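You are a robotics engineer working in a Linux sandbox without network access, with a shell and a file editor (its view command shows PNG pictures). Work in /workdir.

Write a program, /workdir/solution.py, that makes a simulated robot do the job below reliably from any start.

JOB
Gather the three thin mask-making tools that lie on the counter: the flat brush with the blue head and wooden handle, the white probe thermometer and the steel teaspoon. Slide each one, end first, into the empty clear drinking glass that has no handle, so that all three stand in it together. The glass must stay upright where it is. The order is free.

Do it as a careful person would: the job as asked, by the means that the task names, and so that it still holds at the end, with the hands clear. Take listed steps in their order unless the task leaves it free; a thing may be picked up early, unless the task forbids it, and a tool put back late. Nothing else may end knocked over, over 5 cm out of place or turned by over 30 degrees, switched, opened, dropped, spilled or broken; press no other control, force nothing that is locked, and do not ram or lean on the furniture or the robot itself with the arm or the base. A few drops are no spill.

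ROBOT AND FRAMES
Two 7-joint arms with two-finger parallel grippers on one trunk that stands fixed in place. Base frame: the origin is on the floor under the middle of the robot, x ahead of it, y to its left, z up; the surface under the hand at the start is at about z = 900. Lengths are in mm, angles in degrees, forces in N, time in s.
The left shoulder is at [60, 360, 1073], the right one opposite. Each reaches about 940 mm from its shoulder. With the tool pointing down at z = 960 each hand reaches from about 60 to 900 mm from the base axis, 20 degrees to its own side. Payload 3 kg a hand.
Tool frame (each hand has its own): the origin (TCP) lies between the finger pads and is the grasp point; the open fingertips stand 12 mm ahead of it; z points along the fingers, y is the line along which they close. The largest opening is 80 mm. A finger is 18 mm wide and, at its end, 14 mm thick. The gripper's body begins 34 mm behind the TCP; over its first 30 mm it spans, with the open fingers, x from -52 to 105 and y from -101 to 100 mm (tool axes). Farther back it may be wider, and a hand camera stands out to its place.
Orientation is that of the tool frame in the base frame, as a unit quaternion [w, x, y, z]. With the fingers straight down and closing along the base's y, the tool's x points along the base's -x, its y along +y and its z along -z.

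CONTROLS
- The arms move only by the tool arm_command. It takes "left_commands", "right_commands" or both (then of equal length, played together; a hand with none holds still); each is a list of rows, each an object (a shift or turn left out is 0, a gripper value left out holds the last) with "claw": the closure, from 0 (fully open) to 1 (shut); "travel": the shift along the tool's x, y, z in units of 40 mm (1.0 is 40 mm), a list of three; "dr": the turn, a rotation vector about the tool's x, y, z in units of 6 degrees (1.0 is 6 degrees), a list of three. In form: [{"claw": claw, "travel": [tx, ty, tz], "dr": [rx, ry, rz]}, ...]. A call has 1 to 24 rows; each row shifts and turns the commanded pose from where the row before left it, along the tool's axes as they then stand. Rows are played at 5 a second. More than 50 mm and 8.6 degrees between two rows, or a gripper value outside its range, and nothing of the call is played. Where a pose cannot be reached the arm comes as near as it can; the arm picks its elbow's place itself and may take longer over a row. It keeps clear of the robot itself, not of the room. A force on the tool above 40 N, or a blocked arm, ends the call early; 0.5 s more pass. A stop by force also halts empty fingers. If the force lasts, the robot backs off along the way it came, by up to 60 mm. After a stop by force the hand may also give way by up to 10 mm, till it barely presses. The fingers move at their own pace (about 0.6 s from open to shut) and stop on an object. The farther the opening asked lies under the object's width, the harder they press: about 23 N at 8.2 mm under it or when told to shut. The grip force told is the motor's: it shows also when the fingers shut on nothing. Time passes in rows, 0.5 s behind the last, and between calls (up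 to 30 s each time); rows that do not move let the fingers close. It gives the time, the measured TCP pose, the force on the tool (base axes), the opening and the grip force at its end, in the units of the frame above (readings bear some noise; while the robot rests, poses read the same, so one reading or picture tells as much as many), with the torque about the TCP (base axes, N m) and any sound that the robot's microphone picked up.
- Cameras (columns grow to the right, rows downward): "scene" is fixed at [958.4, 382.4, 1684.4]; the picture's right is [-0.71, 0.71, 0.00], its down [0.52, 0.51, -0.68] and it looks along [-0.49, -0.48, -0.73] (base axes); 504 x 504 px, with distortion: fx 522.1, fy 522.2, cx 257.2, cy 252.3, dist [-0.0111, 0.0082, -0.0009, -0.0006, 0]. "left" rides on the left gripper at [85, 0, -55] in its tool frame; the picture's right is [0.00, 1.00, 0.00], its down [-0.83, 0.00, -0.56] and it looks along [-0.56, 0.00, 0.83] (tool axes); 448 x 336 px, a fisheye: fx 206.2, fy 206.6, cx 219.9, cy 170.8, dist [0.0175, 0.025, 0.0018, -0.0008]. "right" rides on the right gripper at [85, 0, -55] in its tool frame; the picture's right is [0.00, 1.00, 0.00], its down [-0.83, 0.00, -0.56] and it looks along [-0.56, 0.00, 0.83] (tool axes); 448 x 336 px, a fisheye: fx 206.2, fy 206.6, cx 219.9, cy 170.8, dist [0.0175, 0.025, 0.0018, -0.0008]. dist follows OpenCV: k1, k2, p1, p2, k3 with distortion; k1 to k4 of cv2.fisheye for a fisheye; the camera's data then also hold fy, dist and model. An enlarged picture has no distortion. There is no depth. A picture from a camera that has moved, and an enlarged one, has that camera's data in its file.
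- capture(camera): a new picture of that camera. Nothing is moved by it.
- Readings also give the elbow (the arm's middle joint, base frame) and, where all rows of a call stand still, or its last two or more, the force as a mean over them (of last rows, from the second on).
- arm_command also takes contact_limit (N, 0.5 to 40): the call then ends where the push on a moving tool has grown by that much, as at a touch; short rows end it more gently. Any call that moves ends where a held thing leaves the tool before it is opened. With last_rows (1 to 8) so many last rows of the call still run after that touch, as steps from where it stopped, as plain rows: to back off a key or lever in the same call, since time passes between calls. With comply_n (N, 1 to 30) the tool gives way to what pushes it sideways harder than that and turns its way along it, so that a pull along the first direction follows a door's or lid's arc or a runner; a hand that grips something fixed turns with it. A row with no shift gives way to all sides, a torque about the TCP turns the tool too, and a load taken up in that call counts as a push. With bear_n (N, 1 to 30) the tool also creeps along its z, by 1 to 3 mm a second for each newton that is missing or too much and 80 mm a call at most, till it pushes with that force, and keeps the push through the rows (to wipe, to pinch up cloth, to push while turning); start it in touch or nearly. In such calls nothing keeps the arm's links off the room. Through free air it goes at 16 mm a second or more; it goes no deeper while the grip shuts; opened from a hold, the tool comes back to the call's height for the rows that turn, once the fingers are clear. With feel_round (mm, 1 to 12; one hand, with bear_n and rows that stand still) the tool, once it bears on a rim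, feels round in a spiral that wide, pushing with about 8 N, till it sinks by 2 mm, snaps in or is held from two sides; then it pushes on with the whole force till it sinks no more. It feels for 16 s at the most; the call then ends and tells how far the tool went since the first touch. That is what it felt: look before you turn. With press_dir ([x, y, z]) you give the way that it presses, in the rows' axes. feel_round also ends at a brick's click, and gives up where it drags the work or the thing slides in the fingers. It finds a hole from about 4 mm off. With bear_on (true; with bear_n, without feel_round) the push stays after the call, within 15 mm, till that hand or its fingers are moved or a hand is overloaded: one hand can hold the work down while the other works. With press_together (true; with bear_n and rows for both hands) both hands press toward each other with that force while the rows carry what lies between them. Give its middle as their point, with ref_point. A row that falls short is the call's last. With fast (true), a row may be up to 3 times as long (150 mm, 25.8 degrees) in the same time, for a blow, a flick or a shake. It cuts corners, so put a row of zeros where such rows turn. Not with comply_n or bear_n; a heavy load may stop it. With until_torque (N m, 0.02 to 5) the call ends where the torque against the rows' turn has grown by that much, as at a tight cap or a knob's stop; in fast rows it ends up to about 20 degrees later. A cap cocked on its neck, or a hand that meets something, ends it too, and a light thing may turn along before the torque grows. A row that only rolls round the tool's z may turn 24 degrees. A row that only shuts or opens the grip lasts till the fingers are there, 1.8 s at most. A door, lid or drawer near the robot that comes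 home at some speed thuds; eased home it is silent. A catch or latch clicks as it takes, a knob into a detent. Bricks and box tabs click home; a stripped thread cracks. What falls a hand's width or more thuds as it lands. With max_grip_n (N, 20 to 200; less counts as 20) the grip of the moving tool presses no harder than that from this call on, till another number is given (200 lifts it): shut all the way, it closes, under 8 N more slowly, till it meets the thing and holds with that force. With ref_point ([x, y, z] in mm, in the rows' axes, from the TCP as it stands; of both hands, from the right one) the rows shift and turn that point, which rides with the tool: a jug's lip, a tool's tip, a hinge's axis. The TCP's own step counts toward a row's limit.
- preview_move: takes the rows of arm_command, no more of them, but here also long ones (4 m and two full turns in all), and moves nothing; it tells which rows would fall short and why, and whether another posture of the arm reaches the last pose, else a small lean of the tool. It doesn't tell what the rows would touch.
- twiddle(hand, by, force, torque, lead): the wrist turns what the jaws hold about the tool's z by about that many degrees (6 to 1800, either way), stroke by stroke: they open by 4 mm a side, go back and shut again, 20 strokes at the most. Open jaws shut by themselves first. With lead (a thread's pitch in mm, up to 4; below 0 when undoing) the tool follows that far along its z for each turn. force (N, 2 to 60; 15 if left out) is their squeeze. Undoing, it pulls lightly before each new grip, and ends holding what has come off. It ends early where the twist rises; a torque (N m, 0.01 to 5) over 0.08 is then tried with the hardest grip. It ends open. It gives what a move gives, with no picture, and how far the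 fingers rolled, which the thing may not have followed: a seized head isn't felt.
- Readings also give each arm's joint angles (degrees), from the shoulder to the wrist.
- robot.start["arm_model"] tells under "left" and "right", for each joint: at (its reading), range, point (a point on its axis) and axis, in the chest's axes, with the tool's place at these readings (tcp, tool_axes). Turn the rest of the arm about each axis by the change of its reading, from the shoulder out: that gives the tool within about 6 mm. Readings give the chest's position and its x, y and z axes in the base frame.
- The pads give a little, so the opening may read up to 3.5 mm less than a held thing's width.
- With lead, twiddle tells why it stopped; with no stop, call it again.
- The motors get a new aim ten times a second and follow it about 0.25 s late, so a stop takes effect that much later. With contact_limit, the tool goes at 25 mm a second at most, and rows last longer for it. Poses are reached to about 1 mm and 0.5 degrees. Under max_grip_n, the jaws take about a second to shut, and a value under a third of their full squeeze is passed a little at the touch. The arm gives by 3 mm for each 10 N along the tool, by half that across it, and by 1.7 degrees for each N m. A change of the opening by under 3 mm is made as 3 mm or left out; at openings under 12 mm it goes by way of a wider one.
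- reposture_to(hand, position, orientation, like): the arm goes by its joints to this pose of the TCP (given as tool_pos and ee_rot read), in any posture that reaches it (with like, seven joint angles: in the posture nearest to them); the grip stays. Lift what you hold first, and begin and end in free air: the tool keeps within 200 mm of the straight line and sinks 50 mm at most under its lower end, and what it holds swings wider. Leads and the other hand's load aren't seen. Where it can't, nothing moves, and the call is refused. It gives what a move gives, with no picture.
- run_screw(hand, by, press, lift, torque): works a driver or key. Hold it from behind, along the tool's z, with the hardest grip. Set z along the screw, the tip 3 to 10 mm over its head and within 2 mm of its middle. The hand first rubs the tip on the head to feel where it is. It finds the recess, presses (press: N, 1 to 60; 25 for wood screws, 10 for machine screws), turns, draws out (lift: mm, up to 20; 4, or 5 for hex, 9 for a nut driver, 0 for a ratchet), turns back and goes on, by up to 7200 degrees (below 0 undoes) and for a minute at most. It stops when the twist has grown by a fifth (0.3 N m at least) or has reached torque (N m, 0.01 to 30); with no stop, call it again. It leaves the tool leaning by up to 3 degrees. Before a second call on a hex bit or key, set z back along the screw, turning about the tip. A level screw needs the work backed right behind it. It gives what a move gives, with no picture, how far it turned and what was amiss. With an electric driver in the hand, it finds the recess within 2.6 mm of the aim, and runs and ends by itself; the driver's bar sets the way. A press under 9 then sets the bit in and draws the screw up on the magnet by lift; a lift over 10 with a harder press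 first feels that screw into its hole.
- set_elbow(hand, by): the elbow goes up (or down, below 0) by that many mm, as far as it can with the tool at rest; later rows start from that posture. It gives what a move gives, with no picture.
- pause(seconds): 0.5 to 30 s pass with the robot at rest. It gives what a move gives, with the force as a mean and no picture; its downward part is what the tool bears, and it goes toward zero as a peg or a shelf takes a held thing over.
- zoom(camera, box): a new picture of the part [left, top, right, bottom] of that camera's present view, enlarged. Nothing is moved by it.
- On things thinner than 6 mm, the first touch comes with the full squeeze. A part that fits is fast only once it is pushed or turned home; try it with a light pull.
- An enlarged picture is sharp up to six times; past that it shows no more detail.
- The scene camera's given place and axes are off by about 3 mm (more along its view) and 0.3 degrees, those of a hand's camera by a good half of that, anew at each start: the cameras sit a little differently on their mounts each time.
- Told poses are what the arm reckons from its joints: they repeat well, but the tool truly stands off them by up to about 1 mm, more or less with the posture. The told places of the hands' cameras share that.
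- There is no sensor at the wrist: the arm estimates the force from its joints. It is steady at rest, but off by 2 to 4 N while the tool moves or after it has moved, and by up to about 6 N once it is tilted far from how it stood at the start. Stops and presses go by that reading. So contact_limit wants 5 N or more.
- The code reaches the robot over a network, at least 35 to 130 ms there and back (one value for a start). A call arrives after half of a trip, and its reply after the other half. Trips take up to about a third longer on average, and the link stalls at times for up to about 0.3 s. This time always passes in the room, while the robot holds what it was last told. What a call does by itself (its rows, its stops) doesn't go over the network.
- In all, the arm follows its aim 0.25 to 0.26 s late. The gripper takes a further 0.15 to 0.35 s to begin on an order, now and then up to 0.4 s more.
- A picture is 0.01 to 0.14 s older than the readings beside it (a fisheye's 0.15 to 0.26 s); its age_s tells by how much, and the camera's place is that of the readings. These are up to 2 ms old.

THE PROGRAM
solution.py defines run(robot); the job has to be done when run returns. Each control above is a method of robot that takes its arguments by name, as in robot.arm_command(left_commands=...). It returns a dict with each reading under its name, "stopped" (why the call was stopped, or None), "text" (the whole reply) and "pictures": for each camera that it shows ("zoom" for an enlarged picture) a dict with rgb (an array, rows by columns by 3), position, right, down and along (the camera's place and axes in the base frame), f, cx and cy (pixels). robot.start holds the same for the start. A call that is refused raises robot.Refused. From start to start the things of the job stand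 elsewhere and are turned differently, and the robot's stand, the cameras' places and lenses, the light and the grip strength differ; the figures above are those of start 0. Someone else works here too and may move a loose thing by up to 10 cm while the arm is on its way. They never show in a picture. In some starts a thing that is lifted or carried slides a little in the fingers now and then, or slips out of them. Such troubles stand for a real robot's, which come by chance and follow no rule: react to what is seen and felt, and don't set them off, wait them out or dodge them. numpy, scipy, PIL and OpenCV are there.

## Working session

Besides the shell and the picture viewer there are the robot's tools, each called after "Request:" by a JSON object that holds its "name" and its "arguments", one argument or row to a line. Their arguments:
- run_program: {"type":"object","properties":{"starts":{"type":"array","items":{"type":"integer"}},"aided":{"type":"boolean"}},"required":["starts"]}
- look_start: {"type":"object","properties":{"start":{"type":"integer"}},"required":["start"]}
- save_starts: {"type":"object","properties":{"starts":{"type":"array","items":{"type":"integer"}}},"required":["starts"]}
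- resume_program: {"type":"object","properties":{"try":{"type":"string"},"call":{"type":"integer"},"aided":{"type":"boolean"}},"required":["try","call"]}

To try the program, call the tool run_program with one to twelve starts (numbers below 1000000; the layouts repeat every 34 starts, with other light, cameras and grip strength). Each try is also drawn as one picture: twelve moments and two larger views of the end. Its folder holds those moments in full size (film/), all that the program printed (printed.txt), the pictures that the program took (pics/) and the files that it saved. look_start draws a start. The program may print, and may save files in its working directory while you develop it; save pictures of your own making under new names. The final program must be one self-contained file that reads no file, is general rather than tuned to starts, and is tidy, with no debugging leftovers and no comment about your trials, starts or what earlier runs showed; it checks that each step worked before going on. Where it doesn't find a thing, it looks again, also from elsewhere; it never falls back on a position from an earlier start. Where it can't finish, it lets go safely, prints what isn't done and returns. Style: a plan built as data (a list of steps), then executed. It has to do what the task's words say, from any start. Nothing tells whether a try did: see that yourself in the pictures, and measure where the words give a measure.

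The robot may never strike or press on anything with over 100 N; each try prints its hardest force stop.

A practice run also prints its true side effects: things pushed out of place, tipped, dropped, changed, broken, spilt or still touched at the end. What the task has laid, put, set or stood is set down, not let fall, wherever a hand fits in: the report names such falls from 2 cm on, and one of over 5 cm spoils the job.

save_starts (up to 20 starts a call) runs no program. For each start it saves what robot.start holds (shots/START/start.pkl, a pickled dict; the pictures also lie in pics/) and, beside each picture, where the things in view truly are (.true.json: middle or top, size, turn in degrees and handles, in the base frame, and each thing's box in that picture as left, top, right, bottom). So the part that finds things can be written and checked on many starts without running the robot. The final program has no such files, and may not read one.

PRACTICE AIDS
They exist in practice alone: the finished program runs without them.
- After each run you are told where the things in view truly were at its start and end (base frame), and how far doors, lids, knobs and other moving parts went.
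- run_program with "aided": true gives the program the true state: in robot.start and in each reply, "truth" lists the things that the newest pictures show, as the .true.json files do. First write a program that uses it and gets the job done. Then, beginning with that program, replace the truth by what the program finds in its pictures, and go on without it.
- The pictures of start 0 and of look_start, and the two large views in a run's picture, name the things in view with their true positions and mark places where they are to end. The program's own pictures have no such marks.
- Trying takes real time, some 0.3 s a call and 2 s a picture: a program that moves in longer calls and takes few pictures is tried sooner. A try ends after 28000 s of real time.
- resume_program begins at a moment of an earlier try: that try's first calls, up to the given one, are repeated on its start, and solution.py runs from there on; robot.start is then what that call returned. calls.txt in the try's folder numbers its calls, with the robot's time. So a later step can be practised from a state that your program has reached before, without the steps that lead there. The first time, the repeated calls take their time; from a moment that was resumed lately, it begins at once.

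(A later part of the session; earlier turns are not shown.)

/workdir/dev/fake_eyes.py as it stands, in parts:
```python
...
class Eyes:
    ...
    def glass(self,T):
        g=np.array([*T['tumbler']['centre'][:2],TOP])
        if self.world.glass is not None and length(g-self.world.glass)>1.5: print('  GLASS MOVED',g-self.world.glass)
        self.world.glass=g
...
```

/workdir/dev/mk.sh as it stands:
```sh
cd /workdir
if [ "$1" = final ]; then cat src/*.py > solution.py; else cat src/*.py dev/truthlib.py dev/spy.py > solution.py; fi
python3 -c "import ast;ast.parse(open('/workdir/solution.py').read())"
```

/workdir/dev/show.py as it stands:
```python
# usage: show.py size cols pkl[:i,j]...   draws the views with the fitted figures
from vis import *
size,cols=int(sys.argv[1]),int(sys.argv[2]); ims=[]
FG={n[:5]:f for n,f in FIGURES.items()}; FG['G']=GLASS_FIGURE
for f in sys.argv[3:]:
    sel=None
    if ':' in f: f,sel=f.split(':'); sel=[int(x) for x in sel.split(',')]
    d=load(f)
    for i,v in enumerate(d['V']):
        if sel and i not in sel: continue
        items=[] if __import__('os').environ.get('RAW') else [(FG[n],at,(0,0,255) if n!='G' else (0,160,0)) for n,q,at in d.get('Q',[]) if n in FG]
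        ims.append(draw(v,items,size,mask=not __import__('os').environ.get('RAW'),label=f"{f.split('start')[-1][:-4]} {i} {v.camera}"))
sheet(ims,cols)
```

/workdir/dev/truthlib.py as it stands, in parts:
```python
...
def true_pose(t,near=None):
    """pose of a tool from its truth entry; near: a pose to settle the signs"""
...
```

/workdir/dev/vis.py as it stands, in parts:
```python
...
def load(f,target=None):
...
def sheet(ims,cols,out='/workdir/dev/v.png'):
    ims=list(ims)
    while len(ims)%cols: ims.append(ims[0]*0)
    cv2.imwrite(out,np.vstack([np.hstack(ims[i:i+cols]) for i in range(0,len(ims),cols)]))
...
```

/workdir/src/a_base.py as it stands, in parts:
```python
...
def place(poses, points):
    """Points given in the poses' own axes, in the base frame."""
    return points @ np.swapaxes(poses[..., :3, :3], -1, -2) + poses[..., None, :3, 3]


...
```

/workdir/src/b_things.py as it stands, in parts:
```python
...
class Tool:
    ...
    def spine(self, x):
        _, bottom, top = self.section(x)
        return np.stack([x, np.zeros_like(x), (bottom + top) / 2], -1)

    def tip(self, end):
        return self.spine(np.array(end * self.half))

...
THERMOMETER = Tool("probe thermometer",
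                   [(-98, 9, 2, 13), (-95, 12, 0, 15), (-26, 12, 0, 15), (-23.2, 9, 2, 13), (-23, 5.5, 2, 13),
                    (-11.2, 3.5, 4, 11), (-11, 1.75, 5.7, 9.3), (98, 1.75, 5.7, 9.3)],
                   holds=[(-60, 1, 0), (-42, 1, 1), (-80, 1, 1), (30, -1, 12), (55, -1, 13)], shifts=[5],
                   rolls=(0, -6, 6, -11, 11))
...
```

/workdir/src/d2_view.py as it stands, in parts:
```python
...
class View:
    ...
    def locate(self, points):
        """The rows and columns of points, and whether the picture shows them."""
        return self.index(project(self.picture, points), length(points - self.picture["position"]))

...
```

Request:
{"name": "run_program", "arguments": {
  "starts": [34,35,36,37,38,39],
  "aided": true
}}

```text
start 34: the program did not end by itself; ended at 34 s after 24 calls; force stops 0; side effects: none; picture: runs/014_start34/film.png
truly, at the start (base frame, mm): flat brush middle [616.0, -39.0, 906.0], turned -168.0 degrees; tumbler middle [790.0, -89.0, 946.0], turned 34.0 degrees; probe thermometer middle [618.0, -365.0, 907.0], turned -28.0 degrees; teaspoon middle [607.0, 169.0, 907.0], turned 11.0 degrees; blender lid middle [855.0, 250.0, 922.0], turned -90.0 degrees
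truly, at the end (base frame, mm): flat brush middle [616.0, -39.0, 906.0], turned -168.0 degrees; tumbler middle [790.0, -89.0, 946.0], turned 34.0 degrees; probe thermometer middle [618.0, -365.0, 907.0], turned -28.0 degrees; teaspoon middle [607.0, 169.0, 907.0], turned 11.0 degrees

start 35: the program did not end by itself; ended at 28 s after 21 calls; force stops 0; side effects: none; picture: runs/014_start35/film.png
truly, at the start (base frame, mm): flat brush middle [672.0, -5.0, 906.0], turned 75.0 degrees; tumbler middle [835.0, 110.0, 946.0], turned 88.0 degrees; probe thermometer middle [622.0, -225.0, 907.0], turned -22.0 degrees; teaspoon middle [583.0, 443.0, 907.0], turned -5.0 degrees
truly, at the end (base frame, mm): flat brush middle [672.0, -5.0, 906.0], turned 75.0 degrees; tumbler middle [835.0, 110.0, 946.0], turned 88.0 degrees; probe thermometer middle [622.0, -225.0, 907.0], turned -22.0 degrees; teaspoon middle [583.0, 443.0, 907.0], turned -5.0 degrees

start 36: the program did not end by itself; ended at 13 s after 15 calls; force stops 0; side effects: none; picture: runs/014_start36/film.png
truly, at the start (base frame, mm): flat brush middle [639.0, -158.0, 906.0], turned -6.0 degrees; tumbler middle [626.0, -11.0, 946.0], turned -35.0 degrees; probe thermometer middle [635.0, -309.0, 907.0], turned -96.0 degrees; teaspoon middle [594.0, 353.0, 907.0], turned -16.0 degrees
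truly, at the end (base frame, mm): flat brush middle [639.0, -158.0, 906.0], turned -6.0 degrees; tumbler middle [626.0, -11.0, 946.0], turned -35.0 degrees; probe thermometer middle [635.0, -309.0, 907.0], turned -96.0 degrees; teaspoon middle [594.0, 353.0, 907.0], turned -16.0 degrees

start 37: the program did not end by itself; ended at 21 s after 16 calls; force stops 0; side effects: none; picture: runs/014_start37/film.png
truly, at the start (base frame, mm): flat brush middle [505.0, -53.0, 906.0], turned -86.0 degrees; tumbler middle [661.0, 182.0, 946.0], turned -65.0 degrees; probe thermometer middle [726.0, -394.0, 907.0], turned -44.0 degrees; teaspoon middle [607.0, 40.0, 907.0], turned -62.0 degrees
truly, at the end (base frame, mm): flat brush middle [505.0, -53.0, 906.0], turned -86.0 degrees; tumbler middle [661.0, 182.0, 946.0], turned -65.0 degrees; probe thermometer middle [726.0, -394.0, 907.0], turned -44.0 degrees; teaspoon middle [607.0, 40.0, 907.0], turned -62.0 degrees

start 38: the program did not end by itself; ended at 13 s after 15 calls; force stops 0; side effects: none; picture: runs/014_start38/film.png
truly, at the start (base frame, mm): flat brush middle [628.0, -40.0, 906.0], turned -81.0 degrees; tumbler middle [746.0, 39.0, 946.0], turned 22.0 degrees; probe thermometer middle [722.0, -285.0, 907.0], turned -145.0 degrees; teaspoon middle [611.0, 232.0, 907.0], turned 7.0 degrees; blender lid middle [855.0, 300.0, 922.0], turned -90.0 degrees
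truly, at the end (base frame, mm): flat brush middle [628.0, -40.0, 906.0], turned -81.0 degrees; tumbler middle [746.0, 39.0, 946.0], turned 22.0 degrees; probe thermometer middle [722.0, -285.0, 907.0], turned -145.0 degrees; teaspoon middle [611.0, 232.0, 907.0], turned 7.0 degrees

start 39: the program ran to its end; ended at 212 s after 119 calls; force stops 0; side effects: none; picture: runs/014_start39/film.png
truly, at the start (base frame, mm): flat brush middle [803.0, -89.0, 906.0], turned 43.0 degrees; tumbler middle [788.0, 76.0, 946.0], turned -20.0 degrees; probe thermometer middle [792.0, -448.0, 907.0], turned -148.0 degrees; teaspoon middle [785.0, 220.0, 907.0], turned -98.0 degrees
truly, at the end (base frame, mm): flat brush middle [770.0, 105.0, 1007.0], turned -75.0 degrees; tumbler middle [788.0, 76.0, 946.0], turned -20.0 degrees; probe thermometer middle [780.0, 43.0, 992.0], turned 51.0 degrees; teaspoon middle [799.0, 85.0, 969.0], turned -5.0 degrees
truly, parts that move: blender speed dial turns from 0 (shut) to 100 (open) degrees: 0 at the start, 0 to 0 on the way, 0 at the end; inner ring knob turns from 0 (shut) to 150 (open) degrees: 0 at the start, 0 to 0 on the way, 0 at the end; right cupboard door turns from 0 (shut) to 108 (open) degrees: 0 at the start, 0 to 0 on the way, 0 at the end; outer ring knob turns from 0 (shut) to 150 (open) degrees: 0 at the start, 0 to 0 on the way, 0 at the end
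```

```bash
cd /workdir; for s in 34 36; do tail -3 runs/014_start$s/calls.txt | cut -c1-200; grep . runs/014_start$s/printed.txt | tail; done; grep . runs/014_start39/printed.txt; free -m; cat /sys/fs/cgroup/memory.max /sys/fs/cgroup/memory.events 2>/dev/null; dmesg 2>/dev/null | tail -3
```

```text
22 32.7 s zoom
23 33.2 s zoom
24 33.5 s zoom
13 12.4 s zoom
14 12.8 s zoom
15 13.2 s zoom
    4 00 survey True G0.73(5) G0.66(4) G0.59(2) K0.66 K0.51 teasp0.51(1) flat 0.68(3) probe0.46(3) glass(1) lying 3 standing 0 edge 581 clutter 687 cpu30
   41 01 inspect_glass  G0.77(1) G0.69(3) G0.65(2) glass(2) lying 3 standing 0 cpu2
   52 02 look_again  teasp0.53(0)  cpu1
   57 03 straddled True teasp0.44(2)  cpu1
   61 04 look_at_held True teasp0.48(4) l x=50 end=-1 cam=1 slant=-13  w28 tipmoved 4 tiperr [-3. -3. -0.] cpu3
   69 05 glass_unmoved True G0.68(3)  cpu1
   69 06 look_at_held True teasp0.47(2) l x=50 end=-1 cam=1 slant=-12  w28 tipmoved 3 tiperr [ 0. -3.  1.] cpu3
   91 07 inspect_glass  G0.70(3) G0.65(3) G0.66(3) teasp0.45(3) glass(3) lying 2 standing 1 cpu4
  111 08 look_again  flat 0.69(3)  cpu1
  117 09 straddled True flat 0.56(7)  cpu1
  120 10 look_at_held True flat 0.67(4) r x=-50 end=1 cam=-1 slant=17  w16 tipmoved 9 tiperr [ 2.  1. -6.] cpu3
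  132 11 glass_unmoved True G0.55(3)  cpu2
  132 12 look_at_held True flat 0.61(3) r x=-50 end=1 cam=-1 slant=28  w16 tipmoved 26 tiperr [-2.  3.  0.] cpu3
  158 13 inspect_glass  G0.63(3) G0.65(2) G0.58(2) teasp0.38(5) flat 0.58(3) glass(2) lying 1 standing 2 cpu5
  171 14 look_again  probe0.53(1)  cpu1
  176 15 straddled True probe0.62(2)  cpu1
  180 16 look_at_held True probe0.59(1) r x=-42 end=1 cam=1 slant=9 ro w24 tipmoved 3 tiperr [ 1. -1. -1.] cpu3
  189 17 glass_unmoved True G0.62(2)  cpu1
  189 18 look_at_held True probe0.55(2) r x=-42 end=1 cam=1 slant=12 r w23 tipmoved 4 tiperr [ 0. -2.  4.] cpu2
  211 19 inspect_glass  G0.61(2) G0.63(2) G0.52(5) teasp0.35(4) flat 0.56(4) probe0.44(3) glass(3) lying 0 standing 3 cpu6
Done: all three tools stand in the glass.
               total        used        free      shared  buff/cache   available
Mem:            3984         340        3630          13         231        3644
Swap:              0           0           0
```

```bash
cd /workdir; sh dev/mk.sh
```

```text
(no output)
```

Request:
{"name": "run_program", "arguments": {
  "starts": [34,35,36,37,38,40,41,42],
  "aided": true
}}

```text
start 34: the program ran to its end; ended at 231 s after 133 calls; force stops 0; side effects: none; picture: runs/015_start34/film.png
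truly, at the start (base frame, mm): flat brush middle [616.0, -39.0, 906.0], turned -168.0 degrees; tumbler middle [790.0, -89.0, 946.0], turned 34.0 degrees; probe thermometer middle [618.0, -365.0, 907.0], turned -28.0 degrees; teaspoon middle [607.0, 169.0, 907.0], turned 11.0 degrees; blender lid middle [855.0, 250.0, 922.0], turned -90.0 degrees
truly, at the end (base frame, mm): flat brush middle [771.0, -66.0, 1000.0], turned 138.0 degrees; tumbler middle [790.0, -89.0, 946.0], turned 34.0 degrees; probe thermometer middle [805.0, -96.0, 998.0], turned 177.0 degrees; teaspoon middle [796.0, -99.0, 969.0], turned -44.0 degrees
truly, parts that move: inner ring knob turns from 0 (shut) to 150 (open) degrees: 0 at the start, 0 to 0 on the way, 0 at the end; right cupboard door turns from 0 (shut) to 108 (open) degrees: 0 at the start, 0 to 0 on the way, 0 at the end

start 35: the program ran to its end; ended at 1314 s after 885 calls; force stops 0; side effects: none; picture: runs/015_start35/film.png
truly, at the start (base frame, mm): flat brush middle [672.0, -5.0, 906.0], turned 75.0 degrees; tumbler middle [835.0, 110.0, 946.0], turned 88.0 degrees; probe thermometer middle [622.0, -225.0, 907.0], turned -22.0 degrees; teaspoon middle [583.0, 443.0, 907.0], turned -5.0 degrees
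truly, at the end (base frame, mm): flat brush middle [804.0, 97.0, 998.0], turned -141.0 degrees; tumbler middle [835.0, 111.0, 946.0], turned 87.0 degrees; probe thermometer middle [821.0, 139.0, 988.0], turned -53.0 degrees; teaspoon middle [840.0, 99.0, 969.0], turned -29.0 degrees
truly, parts that move: left cupboard door turns from 0 (shut) to 108 (open) degrees: 0 at the start, 0 to 0 on the way, 0 at the end; blender speed dial turns from 0 (shut) to 100 (open) degrees: 0 at the start, 0 to 0 on the way, 0 at the end; blender drive coupling turns from 0 (shut) to 360 (open) degrees: -0 at the start, -0 to -0 on the way, -0 at the end; inner ring knob turns from 0 (shut) to 150 (open) degrees: 0 at the start, 0 to 0 on the way, 0 at the end; right cupboard door turns from 0 (shut) to 108 (open) degrees: 0 at the start, 0 to 0 on the way, 0 at the end

start 36: the program ran to its end; ended at 235 s after 132 calls; force stops 0; side effects: none; picture: runs/015_start36/film.png
truly, at the start (base frame, mm): flat brush middle [639.0, -158.0, 906.0], turned -6.0 degrees; tumbler middle [626.0, -11.0, 946.0], turned -35.0 degrees; probe thermometer middle [635.0, -309.0, 907.0], turned -96.0 degrees; teaspoon middle [594.0, 353.0, 907.0], turned -16.0 degrees
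truly, at the end (base frame, mm): flat brush middle [603.0, 17.0, 997.0], turned 117.0 degrees; tumbler middle [624.0, -10.0, 946.0], turned -34.0 degrees; probe thermometer middle [600.0, -30.0, 988.0], turned 30.0 degrees; teaspoon middle [636.0, -6.0, 969.0], turned -20.0 degrees
truly, parts that move: left cupboard door turns from 0 (shut) to 108 (open) degrees: 0 at the start, 0 to 0 on the way, 0 at the end; inner ring knob turns from 0 (shut) to 150 (open) degrees: 0 at the start, 0 to 0 on the way, 0 at the end; right cupboard door turns from 0 (shut) to 108 (open) degrees: 0 at the start, 0 to 0 on the way, 0 at the end

start 37: the program ran to its end; ended at 208 s after 121 calls; force stops 0; side effects: none; picture: runs/015_start37/film.png
truly, at the start (base frame, mm): flat brush middle [505.0, -53.0, 906.0], turned -86.0 degrees; tumbler middle [661.0, 182.0, 946.0], turned -65.0 degrees; probe thermometer middle [726.0, -394.0, 907.0], turned -44.0 degrees; teaspoon middle [607.0, 40.0, 907.0], turned -62.0 degrees
truly, at the end (base frame, mm): flat brush middle [671.0, 214.0, 997.0], turned 62.0 degrees; tumbler middle [661.0, 182.0, 946.0], turned -65.0 degrees; probe thermometer middle [631.0, 193.0, 989.0], turned -33.0 degrees; teaspoon middle [671.0, 174.0, 969.0], turned -75.0 degrees
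truly, parts that move: right cupboard door turns from 0 (shut) to 108 (open) degrees: 0 at the start, 0 to 0 on the way, 0 at the end; blender speed dial turns from 0 (shut) to 100 (open) degrees: 0 at the start, 0 to 0 on the way, 0 at the end; inner ring knob turns from 0 (shut) to 150 (open) degrees: 0 at the start, 0 to 0 on the way, 0 at the end; outer ring knob turns from 0 (shut) to 150 (open) degrees: 0 at the start, 0 to 0 on the way, 0 at the end

start 38: the program ran to its end; ended at 1305 s after 826 calls; force stops 0; side effects: none; picture: runs/015_start38/film.png
truly, at the start (base frame, mm): flat brush middle [628.0, -40.0, 906.0], turned -81.0 degrees; tumbler middle [746.0, 39.0, 946.0], turned 22.0 degrees; probe thermometer middle [722.0, -285.0, 907.0], turned -145.0 degrees; teaspoon middle [611.0, 232.0, 907.0], turned 7.0 degrees; blender lid middle [855.0, 300.0, 922.0], turned -90.0 degrees
truly, at the end (base frame, mm): flat brush middle [724.0, 65.0, 997.0], turned 118.0 degrees; tumbler middle [746.0, 39.0, 946.0], turned 22.0 degrees; probe thermometer middle [738.0, 9.0, 988.0], turned 62.0 degrees; teaspoon middle [758.0, 44.0, 969.0], turned -15.0 degrees
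truly, parts that move: left cupboard door turns from 0 (shut) to 108 (open) degrees: 0 at the start, 0 to 0 on the way, 0 at the end; inner ring knob turns from 0 (shut) to 150 (open) degrees: 0 at the start, 0 to 0 on the way, 0 at the end; blender speed dial turns from 0 (shut) to 100 (open) degrees: 0 at the start, 0 to 0 on the way, 0 at the end; right cupboard door turns from 0 (shut) to 108 (open) degrees: 0 at the start, 0 to 0 on the way, 0 at the end; outer ring knob turns from 0 (shut) to 150 (open) degrees: 0 at the start, 0 to 0 on the way, 0 at the end

start 40: the program ran to its end; ended at 216 s after 123 calls; force stops 0; side effects: none; picture: runs/015_start40/film.png
truly, at the start (base frame, mm): flat brush middle [632.0, -70.0, 906.0], turned -39.0 degrees; tumbler middle [792.0, 14.0, 946.0], turned -128.0 degrees; probe thermometer middle [787.0, -349.0, 907.0], turned -44.0 degrees; teaspoon middle [619.0, 412.0, 907.0], turned 137.0 degrees; blender lid middle [855.0, 250.0, 922.0], turned -90.0 degrees
truly, at the end (base frame, mm): flat brush middle [820.0, 29.0, 999.0], turned 46.0 degrees; tumbler middle [790.0, 13.0, 946.0], turned -128.0 degrees; probe thermometer middle [787.0, -19.0, 990.0], turned 106.0 degrees; teaspoon middle [793.0, 24.0, 969.0], turned 56.0 degrees
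truly, parts that move: left cupboard door turns from 0 (shut) to 108 (open) degrees: 0 at the start, 0 to 0 on the way, 0 at the end; blender speed dial turns from 0 (shut) to 100 (open) degrees: 0 at the start, 0 to 0 on the way, 0 at the end; inner ring knob turns from 0 (shut) to 150 (open) degrees: 0 at the start, 0 to 0 on the way, 0 at the end; right cupboard door turns from 0 (shut) to 108 (open) degrees: 0 at the start, 0 to 0 on the way, 0 at the end; outer ring knob turns from 0 (shut) to 150 (open) degrees: 0 at the start, 0 to 0 on the way, 0 at the end

start 41: the program ran to its end; ended at 228 s after 133 calls; force stops 0; side effects: none; picture: runs/015_start41/film.png
truly, at the start (base frame, mm): flat brush middle [658.0, -264.0, 906.0], turned 179.0 degrees; tumbler middle [734.0, 118.0, 946.0], turned 14.0 degrees; probe thermometer middle [632.0, 11.0, 907.0], turned 172.0 degrees; teaspoon middle [611.0, 415.0, 907.0], turned 30.0 degrees
truly, at the end (base frame, mm): flat brush middle [727.0, 152.0, 998.0], turned 87.0 degrees; tumbler middle [734.0, 118.0, 946.0], turned 14.0 degrees; probe thermometer middle [706.0, 135.0, 991.0], turned -47.0 degrees; teaspoon middle [747.0, 117.0, 969.0], turned -40.0 degrees
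truly, parts that move: left cupboard door turns from 0 (shut) to 108 (open) degrees: 0 at the start, 0 to 0 on the way, 0 at the end; blender speed dial turns from 0 (shut) to 100 (open) degrees: 0 at the start, 0 to 0 on the way, 0 at the end; inner ring knob turns from 0 (shut) to 150 (open) degrees: 0 at the start, 0 to 0 on the way, 0 at the end; right cupboard door turns from 0 (shut) to 108 (open) degrees: 0 at the start, 0 to 0 on the way, 0 at the end

start 42: the program ran to its end; ended at 206 s after 121 calls; force stops 0; side effects: none; picture: runs/015_start42/film.png
truly, at the start (base frame, mm): flat brush middle [808.0, -54.0, 906.0], turned 92.0 degrees; tumbler middle [655.0, 38.0, 946.0], turned -159.0 degrees; probe thermometer middle [725.0, -306.0, 907.0], turned -49.0 degrees; teaspoon middle [627.0, 337.0, 907.0], turned -121.0 degrees
truly, at the end (base frame, mm): flat brush middle [664.0, 69.0, 999.0], turned 90.0 degrees; tumbler middle [655.0, 37.0, 946.0], turned -159.0 degrees; probe thermometer middle [646.0, 56.0, 997.0], turned -89.0 degrees; teaspoon middle [644.0, 52.0, 971.0], turned 84.0 degrees
truly, parts that move: left cupboard door turns from 0 (shut) to 108 (open) degrees: 0 at the start, 0 to 0 on the way, 0 at the end; inner ring knob turns from 0 (shut) to 150 (open) degrees: 0 at the start, 0 to 0 on the way, 0 at the end; blender speed dial turns from 0 (shut) to 100 (open) degrees: 0 at the start, 0 to 0 on the way, 0 at the end
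```

```bash
cd /workdir; for s in 35 38; do echo == $s; grep . runs/015_start$s/printed.txt | head -34 | cut -c1-210; done
```

```text
== 35
    4 00 survey True G0.72(2) G0.70(2) G0.63(5) K0.69 K0.57 teasp0.38(3) flat 0.67(1) probe0.39(4) glass(2) lying 3 standing 0 edge 536 clutter 758 cpu25
   36 01 inspect_glass  G0.73(2) G0.74(2) G0.69(3) glass(1) lying 3 standing 0 cpu1
   47 02 look_again  teasp0.50(1)  cpu1
   52 03 straddled True teasp0.44(2)  cpu0
   56 04 look_at_held True teasp0.54(1) l x=50 end=-1 cam=1 slant=-0 r w27 tipmoved 3 tiperr [ 1.  0. -1.] cpu1
   63 05 glass_unmoved True G0.70(0)  cpu1
   63 06 look_at_held True teasp0.53(2) l x=50 end=-1 cam=1 slant=0 ro w27 tipmoved 3 tiperr [-1.  3. -3.] cpu1
   83 07 inspect_glass  G0.69(1) G0.71(0) G0.64(1) teasp0.49(2) glass(0) lying 2 standing 1 cpu2
   97 08 look_again  flat 0.75(2)  cpu1
  103 09 straddled True flat 0.66(2)  cpu1
  107 10 look_at_held True flat 0.63(9) l x=53 end=-1 cam=1 slant=16 r w36 tipmoved 19 tiperr [-7.  2. 18.] cpu3
  122 11 glass_unmoved True G0.61(0)  cpu1
  122 12 look_at_held True flat 0.66(5) l x=53 end=-1 cam=1 slant=11 r w36 tipmoved 15 tiperr [-0. -4.  8.] cpu2
  147 13 inspect_glass  G0.61(2) G0.62(1) G0.58(1) teasp0.41(1) flat 0.65(4) glass(1) lying 1 standing 2 cpu5
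  164 14 look_again  probe0.42(10)  cpu1
  171 15 look_again  probe0.40(6)  cpu1
  177 16 straddled True probe0.28(6)  cpu1
  180 17 look_at_held True probe0.47(6) l x=-80 end=1 cam=-1 slant=20  w23 tipmoved 10 tiperr [ 3. -3.  4.] cpu2
  192 18 glass_unmoved True G0.49(1)  cpu1
  192 19 look_at_held True probe0.41(2) l x=-80 end=1 cam=-1 slant=18  w23 tipmoved 8 tiperr [ 0. -0. -1.] cpu2
  216 20 inspect_glass  G0.53(1) G0.57(3) G0.58(1) teasp0.41(1) flat 0.62(3) probe0.21(38) glass(1) lying 0 standing 2 cpu6
Trouble: the probe thermometer cannot be seen to stand in the glass
  230 21 survey True G0.50(2) G0.48(2) G0.43(5) K0.67 K0.57 probe0.19(126) probe0.15(818) probe0.11(753) glass(1) lying 0 standing 2 edge 536 clutter 763 cpu27
  264 22 inspect_glass  G0.51(1) G0.58(5) G0.58(4) teasp0.42(1) flat 0.63(4) probe0.21(45) glass(2) lying 0 standing 2 cpu8
  276 23 survey True G0.52(1) G0.61(1) G0.50(9) K0.53 K0.51 probe0.09(842) probe0.09(820) probe0.14(679) glass(4) lying 0 standing 2 edge 536 clutter 763 cpu27
  310 24 inspect_glass  G0.51(3) G0.57(4) G0.58(4) teasp0.41(1) flat 0.62(3) probe0.23(46) glass(1) lying 0 standing 2 cpu7
Trouble: reposture_to was refused: it found no way there; nothing moved
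  325 25 survey True G0.52(0) G0.49(2) G0.44(5) K0.66 K0.59 probe0.17(188) probe0.13(820) probe0.13(722) glass(2) lying 0 standing 2 edge 536 clutter 753 cpu21
  353 26 inspect_glass  G0.52(2) G0.58(4) G0.57(3) teasp0.40(1) flat 0.63(3) probe0.22(45) glass(1) lying 0 standing 2 cpu6
  363 27 survey True G0.53(2) G0.62(1) G0.49(9) K0.55 K0.53 probe0.10(842) probe0.09(830) probe0.11(834) glass(3) lying 0 standing 2 edge 536 clutter 754 cpu23
  393 28 inspect_glass  G0.52(4) G0.58(4) G0.60(3) teasp0.40(1) flat 0.62(4) probe0.21(44) glass(2) lying 0 standing 2 cpu6
Trouble: reposture_to was refused: it found no way there; nothing moved
  407 29 survey True G0.52(2) G0.49(1) G0.44(4) K0.70 K0.57 probe0.18(126) probe0.13(824) probe0.14(720) glass(2) lying 0 standing 2 edge 536 clutter 764 cpu18
  432 30 inspect_glass  G0.51(3) G0.59(5) G0.57(3) teasp0.40(2) flat 0.63(4) probe0.22(44) glass(2) lying 0 standing 2 cpu6
== 38
    4 00 survey True G0.68(8) G0.65(5) G0.69(2) K0.68 K0.52 teasp0.46(2) flat 0.70(1) probe0.53(2) glass(1) lying 3 standing 0 edge 533 clutter 720 cpu30
   42 01 inspect_glass  G0.70(1) G0.75(6) G0.74(1) glass(3) lying 3 standing 0 cpu1
   54 02 look_again  teasp0.51(3)  cpu1
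   59 03 straddled True teasp0.42(3)  cpu0
   63 04 look_at_held True teasp0.46(2) l x=50 end=-1 cam=1 slant=-0 r w27 tipmoved 2 tiperr [ 1. -3. -0.] cpu2
   69 05 glass_unmoved True G0.71(3)  cpu1
   69 06 look_at_held True teasp0.41(3) l x=50 end=-1 cam=1 slant=1 ro w27 tipmoved 3 tiperr [ 0. -3.  4.] cpu2
   88 07 inspect_glass  G0.64(3) G0.68(3) G0.70(3) teasp0.44(2) glass(3) lying 2 standing 1 cpu2
  103 08 look_again  flat 0.72(3)  cpu0
  108 09 straddled True flat 0.74(2)  cpu1
  112   STOP stopped in row 4 (right hand): the held thing left the tool; the commanded pose is now the measured one
Trouble: stopped in row 4 (right hand): the held thing left the tool; the commanded pose is now the measured one
  124 10 survey True G0.64(2) G0.60(5) G0.63(2) K0.69 K0.52 flat 0.70(2) probe0.51(2) glass(1) lying 2 standing 1 edge 533 clutter 716 cpu22
  154 11 inspect_glass  G0.67(1) G0.69(6) G0.70(2) teasp0.43(3) glass(3) lying 2 standing 1 cpu3
  179 12 look_again  flat 0.75(2)  cpu1
  184 13 straddled True flat 0.71(2)  cpu1
  188 14 look_at_held True flat 0.55(3) r x=53 end=-1 cam=1 slant=20 r w35 tipmoved 3 tiperr [ 2. -1. -2.] cpu2
  201 15 glass_unmoved True G0.65(3)  cpu1
  201 16 look_at_held True flat 0.66(2) r x=53 end=-1 cam=1 slant=22 r w35 tipmoved 9 tiperr [ 2.  3. -0.] cpu2
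  225 17 inspect_glass  G0.64(3) G0.54(3) G0.62(3) teasp0.36(3) flat 0.64(3) glass(3) lying 1 standing 2 cpu5
  243 18 look_again  probe0.59(1)  cpu1
  249 19 straddled False probe0.02(100)  cpu1
  252 20 look_again  probe0.46(3)  cpu6
  266 21 look_again  probe0.59(3)  cpu1
  272 22 straddled True probe0.59(3)  cpu1
  276   STOP stopped in row 4 (right hand): the held thing left the tool; the commanded pose is now the measured one
Trouble: stopped in row 4 (right hand): the held thing left the tool; the commanded pose is now the measured one
  288 23 survey True G0.62(3) G0.50(4) G0.55(2) K0.63 K0.50 probe0.56(2) glass(1) lying 1 standing 2 edge 533 clutter 733 cpu19
  314 24 inspect_glass  G0.64(1) G0.56(4) G0.63(1) teasp0.38(3) flat 0.63(3) glass(2) lying 1 standing 2 cpu6
  337 25 look_again  probe0.58(3)  cpu1
  342 26 straddled True probe0.56(3)  cpu1
  346 27 look_at_held True probe0.57(2) r x=-42 end=1 cam=1 slant=-1 r w24 tipmoved 6 tiperr [ 2.  2. -2.] cpu2
  356 28 glass_unmoved True G0.56(2)  cpu1
  356 29 look_at_held True probe0.57(2) r x=-42 end=1 cam=1 slant=-1 r w24 tipmoved 3 tiperr [-1.  3.  3.] cpu2
```

```bash
cd /workdir; for s in 34 36 37 40 41 42; do echo == $s; grep . runs/015_start$s/printed.txt | grep -v "glass_unmoved True" | cut -c7-190 | sed 's/ cpu.*//; s/look_at_held/H/; s/inspect_glass/IG/; s/straddled/S/; s/look_again/LA/'; done
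```

```text
== 34
00 survey True G0.69(7) G0.65(1) G0.74(3) K0.67 K0.51 teasp0.42(2) flat 0.68(2) probe0.57(2) glass(1) lying 3 standing 0 edge 536 clutter 698
01 IG  G0.71(1) G0.74(1) G0.76(1) glass(1) lying 3 standing 0
02 LA  teasp0.51(20) 
03 LA  teasp0.44(3) 
04 LA  teasp0.46(2) 
05 S True teasp0.38(2) 
06 H True teasp0.52(4) l x=50 end=-1 cam=1 slant=1 ro w27 tipmoved 6 tiperr [-1.  1.  4.]
08 H True teasp0.38(3) l x=50 end=-1 cam=1 slant=0 ro w27 tipmoved 3 tiperr [-2.  3. -3.]
09 IG  G0.68(0) G0.68(1) G0.69(2) teasp0.41(3) glass(1) lying 2 standing 1
10 LA  flat 0.74(3) 
11 S True flat 0.61(7) 
12 H True flat 0.64(3) l x=53 end=-1 cam=-1 slant=22  w36 tipmoved 6 tiperr [-0. -1.  6.]
14 H True flat 0.60(7) l x=53 end=-1 cam=-1 slant=20  w36 tipmoved 9 tiperr [-6.  5.  2.]
15 IG  G0.66(2) G0.53(2) G0.61(1) teasp0.36(3) flat 0.65(4) glass(1) lying 1 standing 2
16 LA  probe0.69(1) 
17 S True probe0.69(1) 
18 H True probe0.61(2) r x=-60 end=1 cam=1 slant=20 r w23 tipmoved 3 tiperr [ 1. -4. -2.]
20 H True probe0.49(1) r x=-60 end=1 cam=1 slant=20 r w23 tipmoved 2 tiperr [-1. -3.  1.]
21 IG  G0.65(1) G0.52(2) G0.61(2) teasp0.33(3) flat 0.62(5) probe0.41(2) glass(2) lying 0 standing 3
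all three tools stand in the glass.
== 36
00 survey True G0.72(5) G0.68(2) G0.72(3) K0.66 K0.55 teasp0.37(2) flat 0.67(1) probe0.51(1) glass(1) lying 3 standing 0 edge 533 clutter 644
01 IG  G0.72(1) G0.70(2) G0.80(4) glass(1) lying 3 standing 0
02 LA  teasp0.51(1) 
03 S True teasp0.42(1) 
04 H True teasp0.56(2) l x=50 end=-1 cam=1 slant=1 ro w28 tipmoved 2 tiperr [ 1. -1.  2.]
06 H True teasp0.45(1) l x=50 end=-1 cam=1 slant=0 ro w28 tipmoved 2 tiperr [1. 1. 1.]
07 IG  G0.66(2) G0.66(2) G0.72(2) teasp0.49(1) glass(2) lying 2 standing 1
08 LA  flat 0.64(3) 
09 LA  flat 0.71(4) 
10 S True flat 0.65(5) 
11 H True flat 0.63(4) r x=53 end=-1 cam=-1 slant=20  w35 tipmoved 1 tiperr [-2.  0.  2.]
13 H True flat 0.67(6) r x=53 end=-1 cam=-1 slant=20  w35 tipmoved 2 tiperr [-6.  1.  1.]
14 IG  G0.58(2) G0.60(3) G0.66(2) teasp0.42(2) flat 0.61(4) glass(3) lying 1 standing 2
15 LA  probe0.69(2) 
16 S True probe0.66(2) 
17 H True probe0.69(3) r x=-60 end=1 cam=1 slant=28 r w23 tipmoved 7 tiperr [ 3.  2. -6.]
19 H True probe0.67(3) r x=-60 end=1 cam=1 slant=30 r w23 tipmoved 9 tiperr [-0.  1.  3.]
20 IG  G0.60(3) G0.58(3) G0.57(1) teasp0.41(1) flat 0.59(3) probe0.45(1) glass(2) lying 0 standing 3
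all three tools stand in the glass.
== 37
00 survey True G0.75(4) G0.73(1) G0.59(4) K0.69 K0.52 teasp0.53(1) flat 0.61(1) probe0.45(1) glass(2) lying 3 standing 0 edge 488 clutter 708
01 IG  G0.76(2) G0.80(3) G0.69(7) glass(2) lying 3 standing 0
02 LA  teasp0.51(2) 
03 S True teasp0.45(5) 
04 H True teasp0.48(5) l x=50 end=-1 cam=1 slant=-4 r w28 tipmoved 8 tiperr [ 2.  2. -9.]
06 H True teasp0.37(3) l x=50 end=-1 cam=1 slant=-1 r w28 tipmoved 7 tiperr [ 3.  2. -2.]
07 IG  G0.71(2) G0.73(3) G0.63(1) teasp0.44(4) glass(2) lying 2 standing 1
08 LA  flat 0.71(2) 
09 S True flat 0.65(4) 
10 H True flat 0.67(1) r x=53 end=-1 cam=-1 slant=10  w36 tipmoved 3 tiperr [ 1.  2. -1.]
12 H True flat 0.66(3) r x=53 end=-1 cam=-1 slant=10  w36 tipmoved 3 tiperr [-2.  0.  0.]
13 IG  G0.59(1) G0.66(2) G0.57(3) teasp0.38(3) flat 0.69(4) glass(2) lying 1 standing 2
14 LA  probe0.74(2) 
15 S True probe0.71(2) 
16 H True probe0.60(3) r x=-60 end=1 cam=1 slant=19 r w23 tipmoved 6 tiperr [ 2. -0. -4.]
18 H True probe0.57(2) r x=-60 end=1 cam=1 slant=19 r w23 tipmoved 4 tiperr [ 1.  3. -1.]
19 IG  G0.58(2) G0.56(2) G0.57(3) teasp0.38(4) flat 0.67(3) probe0.48(2) glass(2) lying 0 standing 3
all three tools stand in the glass.
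== 40
00 survey True G0.74(2) G0.70(4) G0.69(5) K0.71 K0.49 teasp0.45(4) flat 0.70(3) probe0.45(5) glass(4) lying 3 standing 0 edge 536 clutter 630
01 IG  G0.74(4) G0.76(3) G0.68(3) glass(2) lying 3 standing 0
02 LA  teasp0.46(8) 
03 LA  teasp0.45(4) 
04 S True teasp0.36(4) 
05 H True teasp0.47(3) l x=50 end=-1 cam=-1 slant=10  w27 tipmoved 3 tiperr [-1.  3. -1.]
07 H True teasp0.40(3) l x=50 end=-1 cam=-1 slant=8 r w27 tipmoved 6 tiperr [-1.  4. -3.]
08 IG  G0.67(1) G0.68(2) G0.63(2) teasp0.39(2) glass(2) lying 2 standing 1
09 LA  flat 0.77(2) 
10 S True flat 0.74(5) 
11 H True flat 0.72(2) r x=53 end=-1 cam=1 slant=9 ro w36 tipmoved 3 tiperr [-0.  3. -1.]
13 H True flat 0.63(5) r x=53 end=-1 cam=1 slant=12 r w36 tipmoved 10 tiperr [-4.  2.  1.]
14 IG  G0.61(3) G0.62(2) G0.62(2) teasp0.38(2) flat 0.57(0) glass(2) lying 1 standing 2
15 LA  probe0.51(8) 
16 S True probe0.19(9) 
17 H True probe0.46(3) r x=-60 end=1 cam=-1 slant=19  w23 tipmoved 5 tiperr [-4.  3. -2.]
19 H True probe0.41(3) r x=-60 end=1 cam=-1 slant=21  w23 tipmoved 9 tiperr [-1.  0.  3.]
20 IG  G0.62(2) G0.62(2) G0.47(2) teasp0.38(2) flat 0.53(1) probe0.53(2) glass(2) lying 0 standing 3
all three tools stand in the glass.
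== 41
00 survey True G0.77(6) G0.69(2) G0.61(4) K0.67 K0.46 teasp0.33(6) flat 0.65(1) probe0.55(2) glass(2) lying 3 standing 0 edge 533 clutter 719
01 IG  G0.78(1) G0.75(3) G0.70(5) glass(3) lying 3 standing 0
02 LA  teasp0.52(3) 
03 S False  
04 LA  teasp0.48(1) 
05 LA  teasp0.51(4) 
06 S True teasp0.43(5) 
07 H True teasp0.52(3) l x=50 end=-1 cam=1 slant=1 ro w27 tipmoved 5 tiperr [-0.  2.  3.]
09 H True teasp0.34(3) l x=50 end=-1 cam=1 slant=1 ro w27 tipmoved 4 tiperr [ 2.  3. -0.]
10 IG  G0.76(3) G0.70(3) G0.64(3) teasp0.35(3) glass(3) lying 2 standing 1
11 LA  flat 0.79(2) 
12 S True flat 0.69(1) 
13 H True flat 0.65(1) r x=53 end=-1 cam=1 slant=10 r w35 tipmoved 4 tiperr [-0. -5.  1.]
15 H True flat 0.68(4) r x=53 end=-1 cam=1 slant=10 r w35 tipmoved 5 tiperr [ 0. -1.  5.]
16 IG  G0.70(3) G0.57(3) G0.63(2) teasp0.30(3) flat 0.70(5) glass(3) lying 1 standing 2
17 LA  probe0.61(3) 
18 S True probe0.55(3) 
19 H True probe0.57(3) r x=-42 end=1 cam=1 slant=-12  w23 tipmoved 3 tiperr [-2. -2.  2.]
21 H True probe0.53(4) r x=-42 end=1 cam=1 slant=-12  w23 tipmoved 5 tiperr [ 1. -0.  4.]
22 IG  G0.69(3) G0.42(3) G0.57(3) teasp0.28(1) flat 0.67(4) probe0.50(3) glass(3) lying 0 standing 3
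all three tools stand in the glass.
== 42
00 survey True G0.71(5) G0.70(4) G0.66(3) K0.67 K0.51 teasp0.43(1) flat 0.68(2) probe0.58(2) glass(1) lying 3 standing 0 edge 536 clutter 699
01 IG  G0.72(1) G0.75(3) G0.76(3) glass(2) lying 3 standing 0
02 LA  teasp0.45(3) 
03 S True teasp0.37(2) 
04 H True teasp0.45(2) l x=50 end=-1 cam=-1 slant=8 r w27 tipmoved 6 tiperr [-2.  2. -1.]
06 H True teasp0.42(1) l x=50 end=-1 cam=-1 slant=11  w27 tipmoved 6 tiperr [-0. -3.  3.]
07 IG  G0.65(2) G0.68(2) G0.69(2) teasp0.51(2) glass(2) lying 2 standing 1
08 LA  flat 0.73(2) 
09 S True flat 0.68(3) 
10 H True flat 0.69(2) r x=53 end=-1 cam=-1 slant=-8  w35 tipmoved 10 tiperr [-1. -2.  8.]
12 H True flat 0.63(6) r x=53 end=-1 cam=-1 slant=-10 w35 tipmoved 4 tiperr [-6.  0.  9.]
13 IG  G0.60(2) G0.63(3) G0.68(1) teasp0.36(1) flat 0.63(3) glass(2) lying 1 standing 2
14 LA  probe0.69(2) 
15 S True probe0.67(2) 
16 H True probe0.60(4) r x=-60 end=1 cam=1 slant=10 r w24 tipmoved 5 tiperr [-4. -1. -0.]
18 H True probe0.55(2) r x=-60 end=1 cam=1 slant=10 r w24 tipmoved 7 tiperr [-1. -2.  7.]
19 IG  G0.61(3) G0.55(2) G0.64(3) teasp0.31(1) flat 0.54(4) probe0.49(2) glass(3) lying 0 standing 3
all three tools stand in the glass.
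```

```bash
cd /workdir; grep . runs/015_start38/printed.txt | sed -n 35,40p | cut -c1-200; cd dev; python3 show.py 420 3 ../runs/015_start35/log20_inspect_glass.pkl ../runs/015_start38/log30_inspect_glass.pkl
```

```text
  378 30 inspect_glass  G0.56(2) G0.55(3) G0.61(3) teasp0.35(4) flat 0.60(3) probe0.25(5) glass(3) lying 0 standing 2 cpu6
Trouble: the probe thermometer cannot be seen to stand in the glass
  393 31 survey True G0.55(3) G0.48(7) G0.44(3) K0.63 K0.50 probe0.19(121) probe0.16(693) probe0.18(654) glass(2) lying 0 standing 2 edge 533 clutter 728 cpu21
  421 32 inspect_glass  G0.56(2) G0.55(4) G0.58(2) teasp0.34(4) flat 0.61(3) probe0.23(4) glass(2) lying 0 standing 2 cpu6
  432 33 survey True G0.56(2) G0.51(7) G0.47(1) K0.57 K0.48 probe0.16(703) probe0.10(668) probe0.12(512) glass(3) lying 0 standing 2 edge 533 clutter 717 cpu18
  457 34 inspect_glass  G0.55(3) G0.57(3) G0.56(2) teasp0.35(4) flat 0.62(3) probe0.23(5) glass(2) lying 0 standing 2 cpu6
```

View /workdir/dev/v.png

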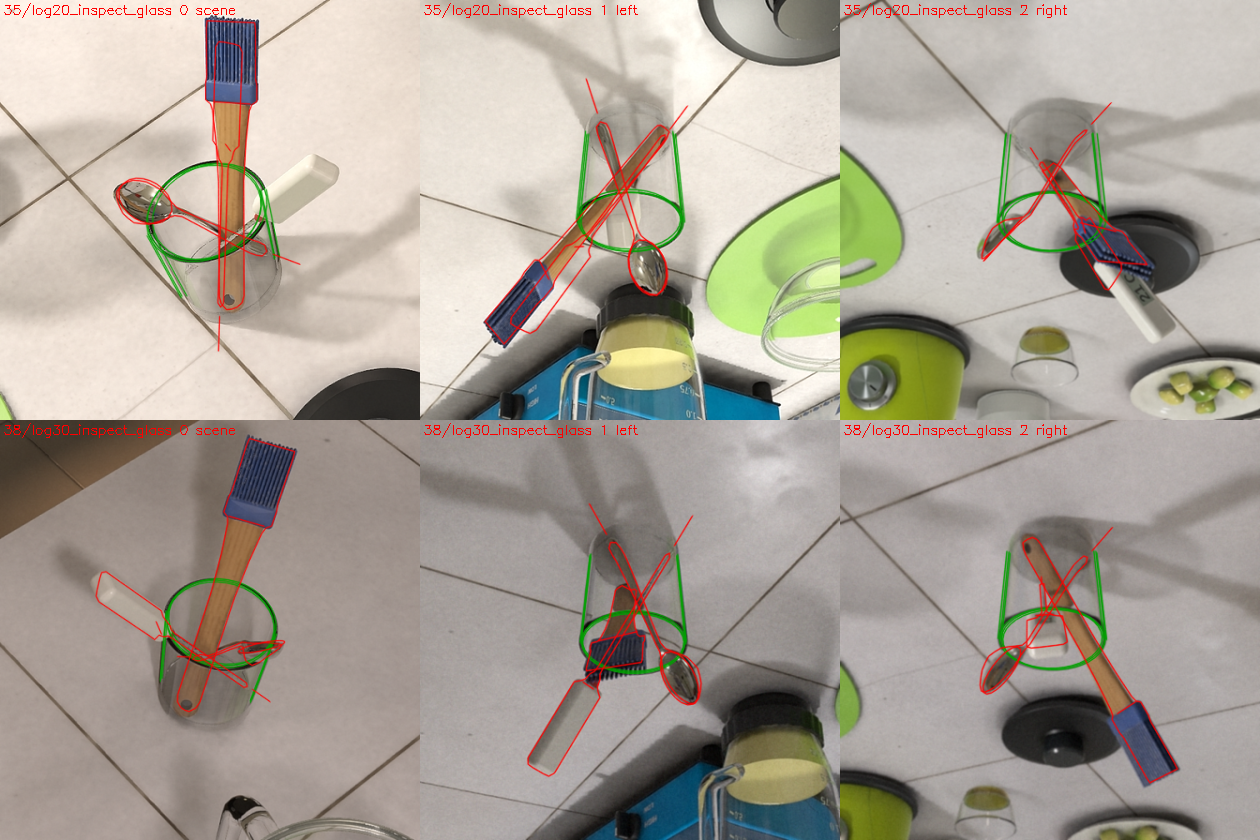

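```bash
cd /workdir/dev; cat > t14.py <<'E'
from vis import *
np.set_printoptions(precision=2,suppress=True,linewidth=200)
fs=[sorted(glob.glob(r+'/log*glass.pkl'))[-1] for r in sorted(glob.glob('/workdir/runs/01[35]_start*')+glob.glob('/workdir/runs/009_start*'))]
ims=[]
for f in fs:
    d=load(f); t=d['truth'][THERMOMETER.name]
    if t['centre'][2]<940: continue
    P=true_pose(t,lambda P:place(P,THERMOMETER.tip(1)[None])[0,2]); out=f[14:26]
    for v in d['V']:
        r,c,s=v.locate(place(P,THERMOMETER.spine(np.array([-88.,-78,-35]))))
        out+=' '+v.camera[0]+str(np.median(v.tones[r,c],0))
        b=v.tones[...,1]; ims.append(cv2.resize(np.uint8(np.clip(128+b*900,0,255)),(200,200),interpolation=cv2.INTER_AREA))
    print(out)
sheet(ims[:45],9)
E
export OMP_NUM_THREADS=1; python3 t14.py
```

```text
009_start0/l s[-0.01 -0.02  0.01] l[ 0.01 -0.06 -0.37] r[ 0.01 -0.03 -0.02]
009_start1/l s[ 0.01 -0.04 -0.19] l[ 0.   -0.06 -0.23] r[-0.01 -0.04 -0.15]
009_start2/l s[-0.02 -0.03  0.05] l[ 0.01 -0.05 -0.43] r[-0.   -0.04  0.02]
009_start3/l s[-0.01 -0.07 -0.24] l[ 0.   -0.07 -0.31] r[ 0.04 -0.09 -0.71]
013_start10/ s[ 0.   -0.04 -0.02] l[ 0.02 -0.06 -0.21] r[ 0.02 -0.05 -0.32]
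013_start11/ s[-0.01 -0.02  0.05] l[ 0.03 -0.06 -0.46] r[-0.05  0.04  0.1 ]
013_start13/ s[-0.02 -0.03  0.12] l[-0.01 -0.05 -0.23] r[-0.   -0.02  0.04]
013_start14/ s[-0.01 -0.05 -0.41] l[ 0.   -0.07 -0.46] r[ 0.02 -0.07 -0.45]
013_start16/ s[-0.03 -0.03  0.07] l[ 0.02 -0.07 -0.38] r[ 0.03 -0.04 -0.06]
013_start28/ s[-0.01 -0.01  0.11] l[ 0.01 -0.07 -0.42] r[ 0.02 -0.05 -0.17]
013_start7/l s[ 0.06 -0.04 -0.09] l[ 0.04 -0.08 -0.43] r[ 0.02 -0.06 -0.32]
013_start8/l s[-0.01 -0.02  0.15] l[ 0.   -0.06 -0.32] r[ 0.02 -0.09 -0.39]
015_start34/ s[-0.01 -0.02  0.16] l[ 0.01 -0.06 -0.37] r[ 0.04 -0.07 -0.42]
015_start35/ s[-0.01 -0.08 -0.24] l[ 0.02 -0.05 -0.19] r[ 0.01 -0.04 -0.32]
015_start36/ s[-0.01 -0.03  0.02] l[ 0.01 -0.06 -0.4 ] r[ 0.   -0.03 -0.11]
015_start37/ s[-0.01 -0.03  0.1 ] l[ 0.   -0.05 -0.34] r[-0.   -0.03  0.15]
015_start38/ s[-0.01 -0.03  0.07] l[-0.   -0.04 -0.14] r[ 0.   -0.04 -0.01]
015_start40/ s[-0.   -0.06 -0.31] l[-0.   -0.06 -0.33] r[ 0.03 -0.06 -0.25]
015_start41/ s[ 0.   -0.03 -0.1 ] l[ 0.01 -0.05 -0.27] r[ 0.02 -0.04 -0.3 ]
015_start42/ s[-0.   -0.02  0.03] l[ 0.01 -0.07 -0.51] r[-0.01 -0.02  0.04]
```

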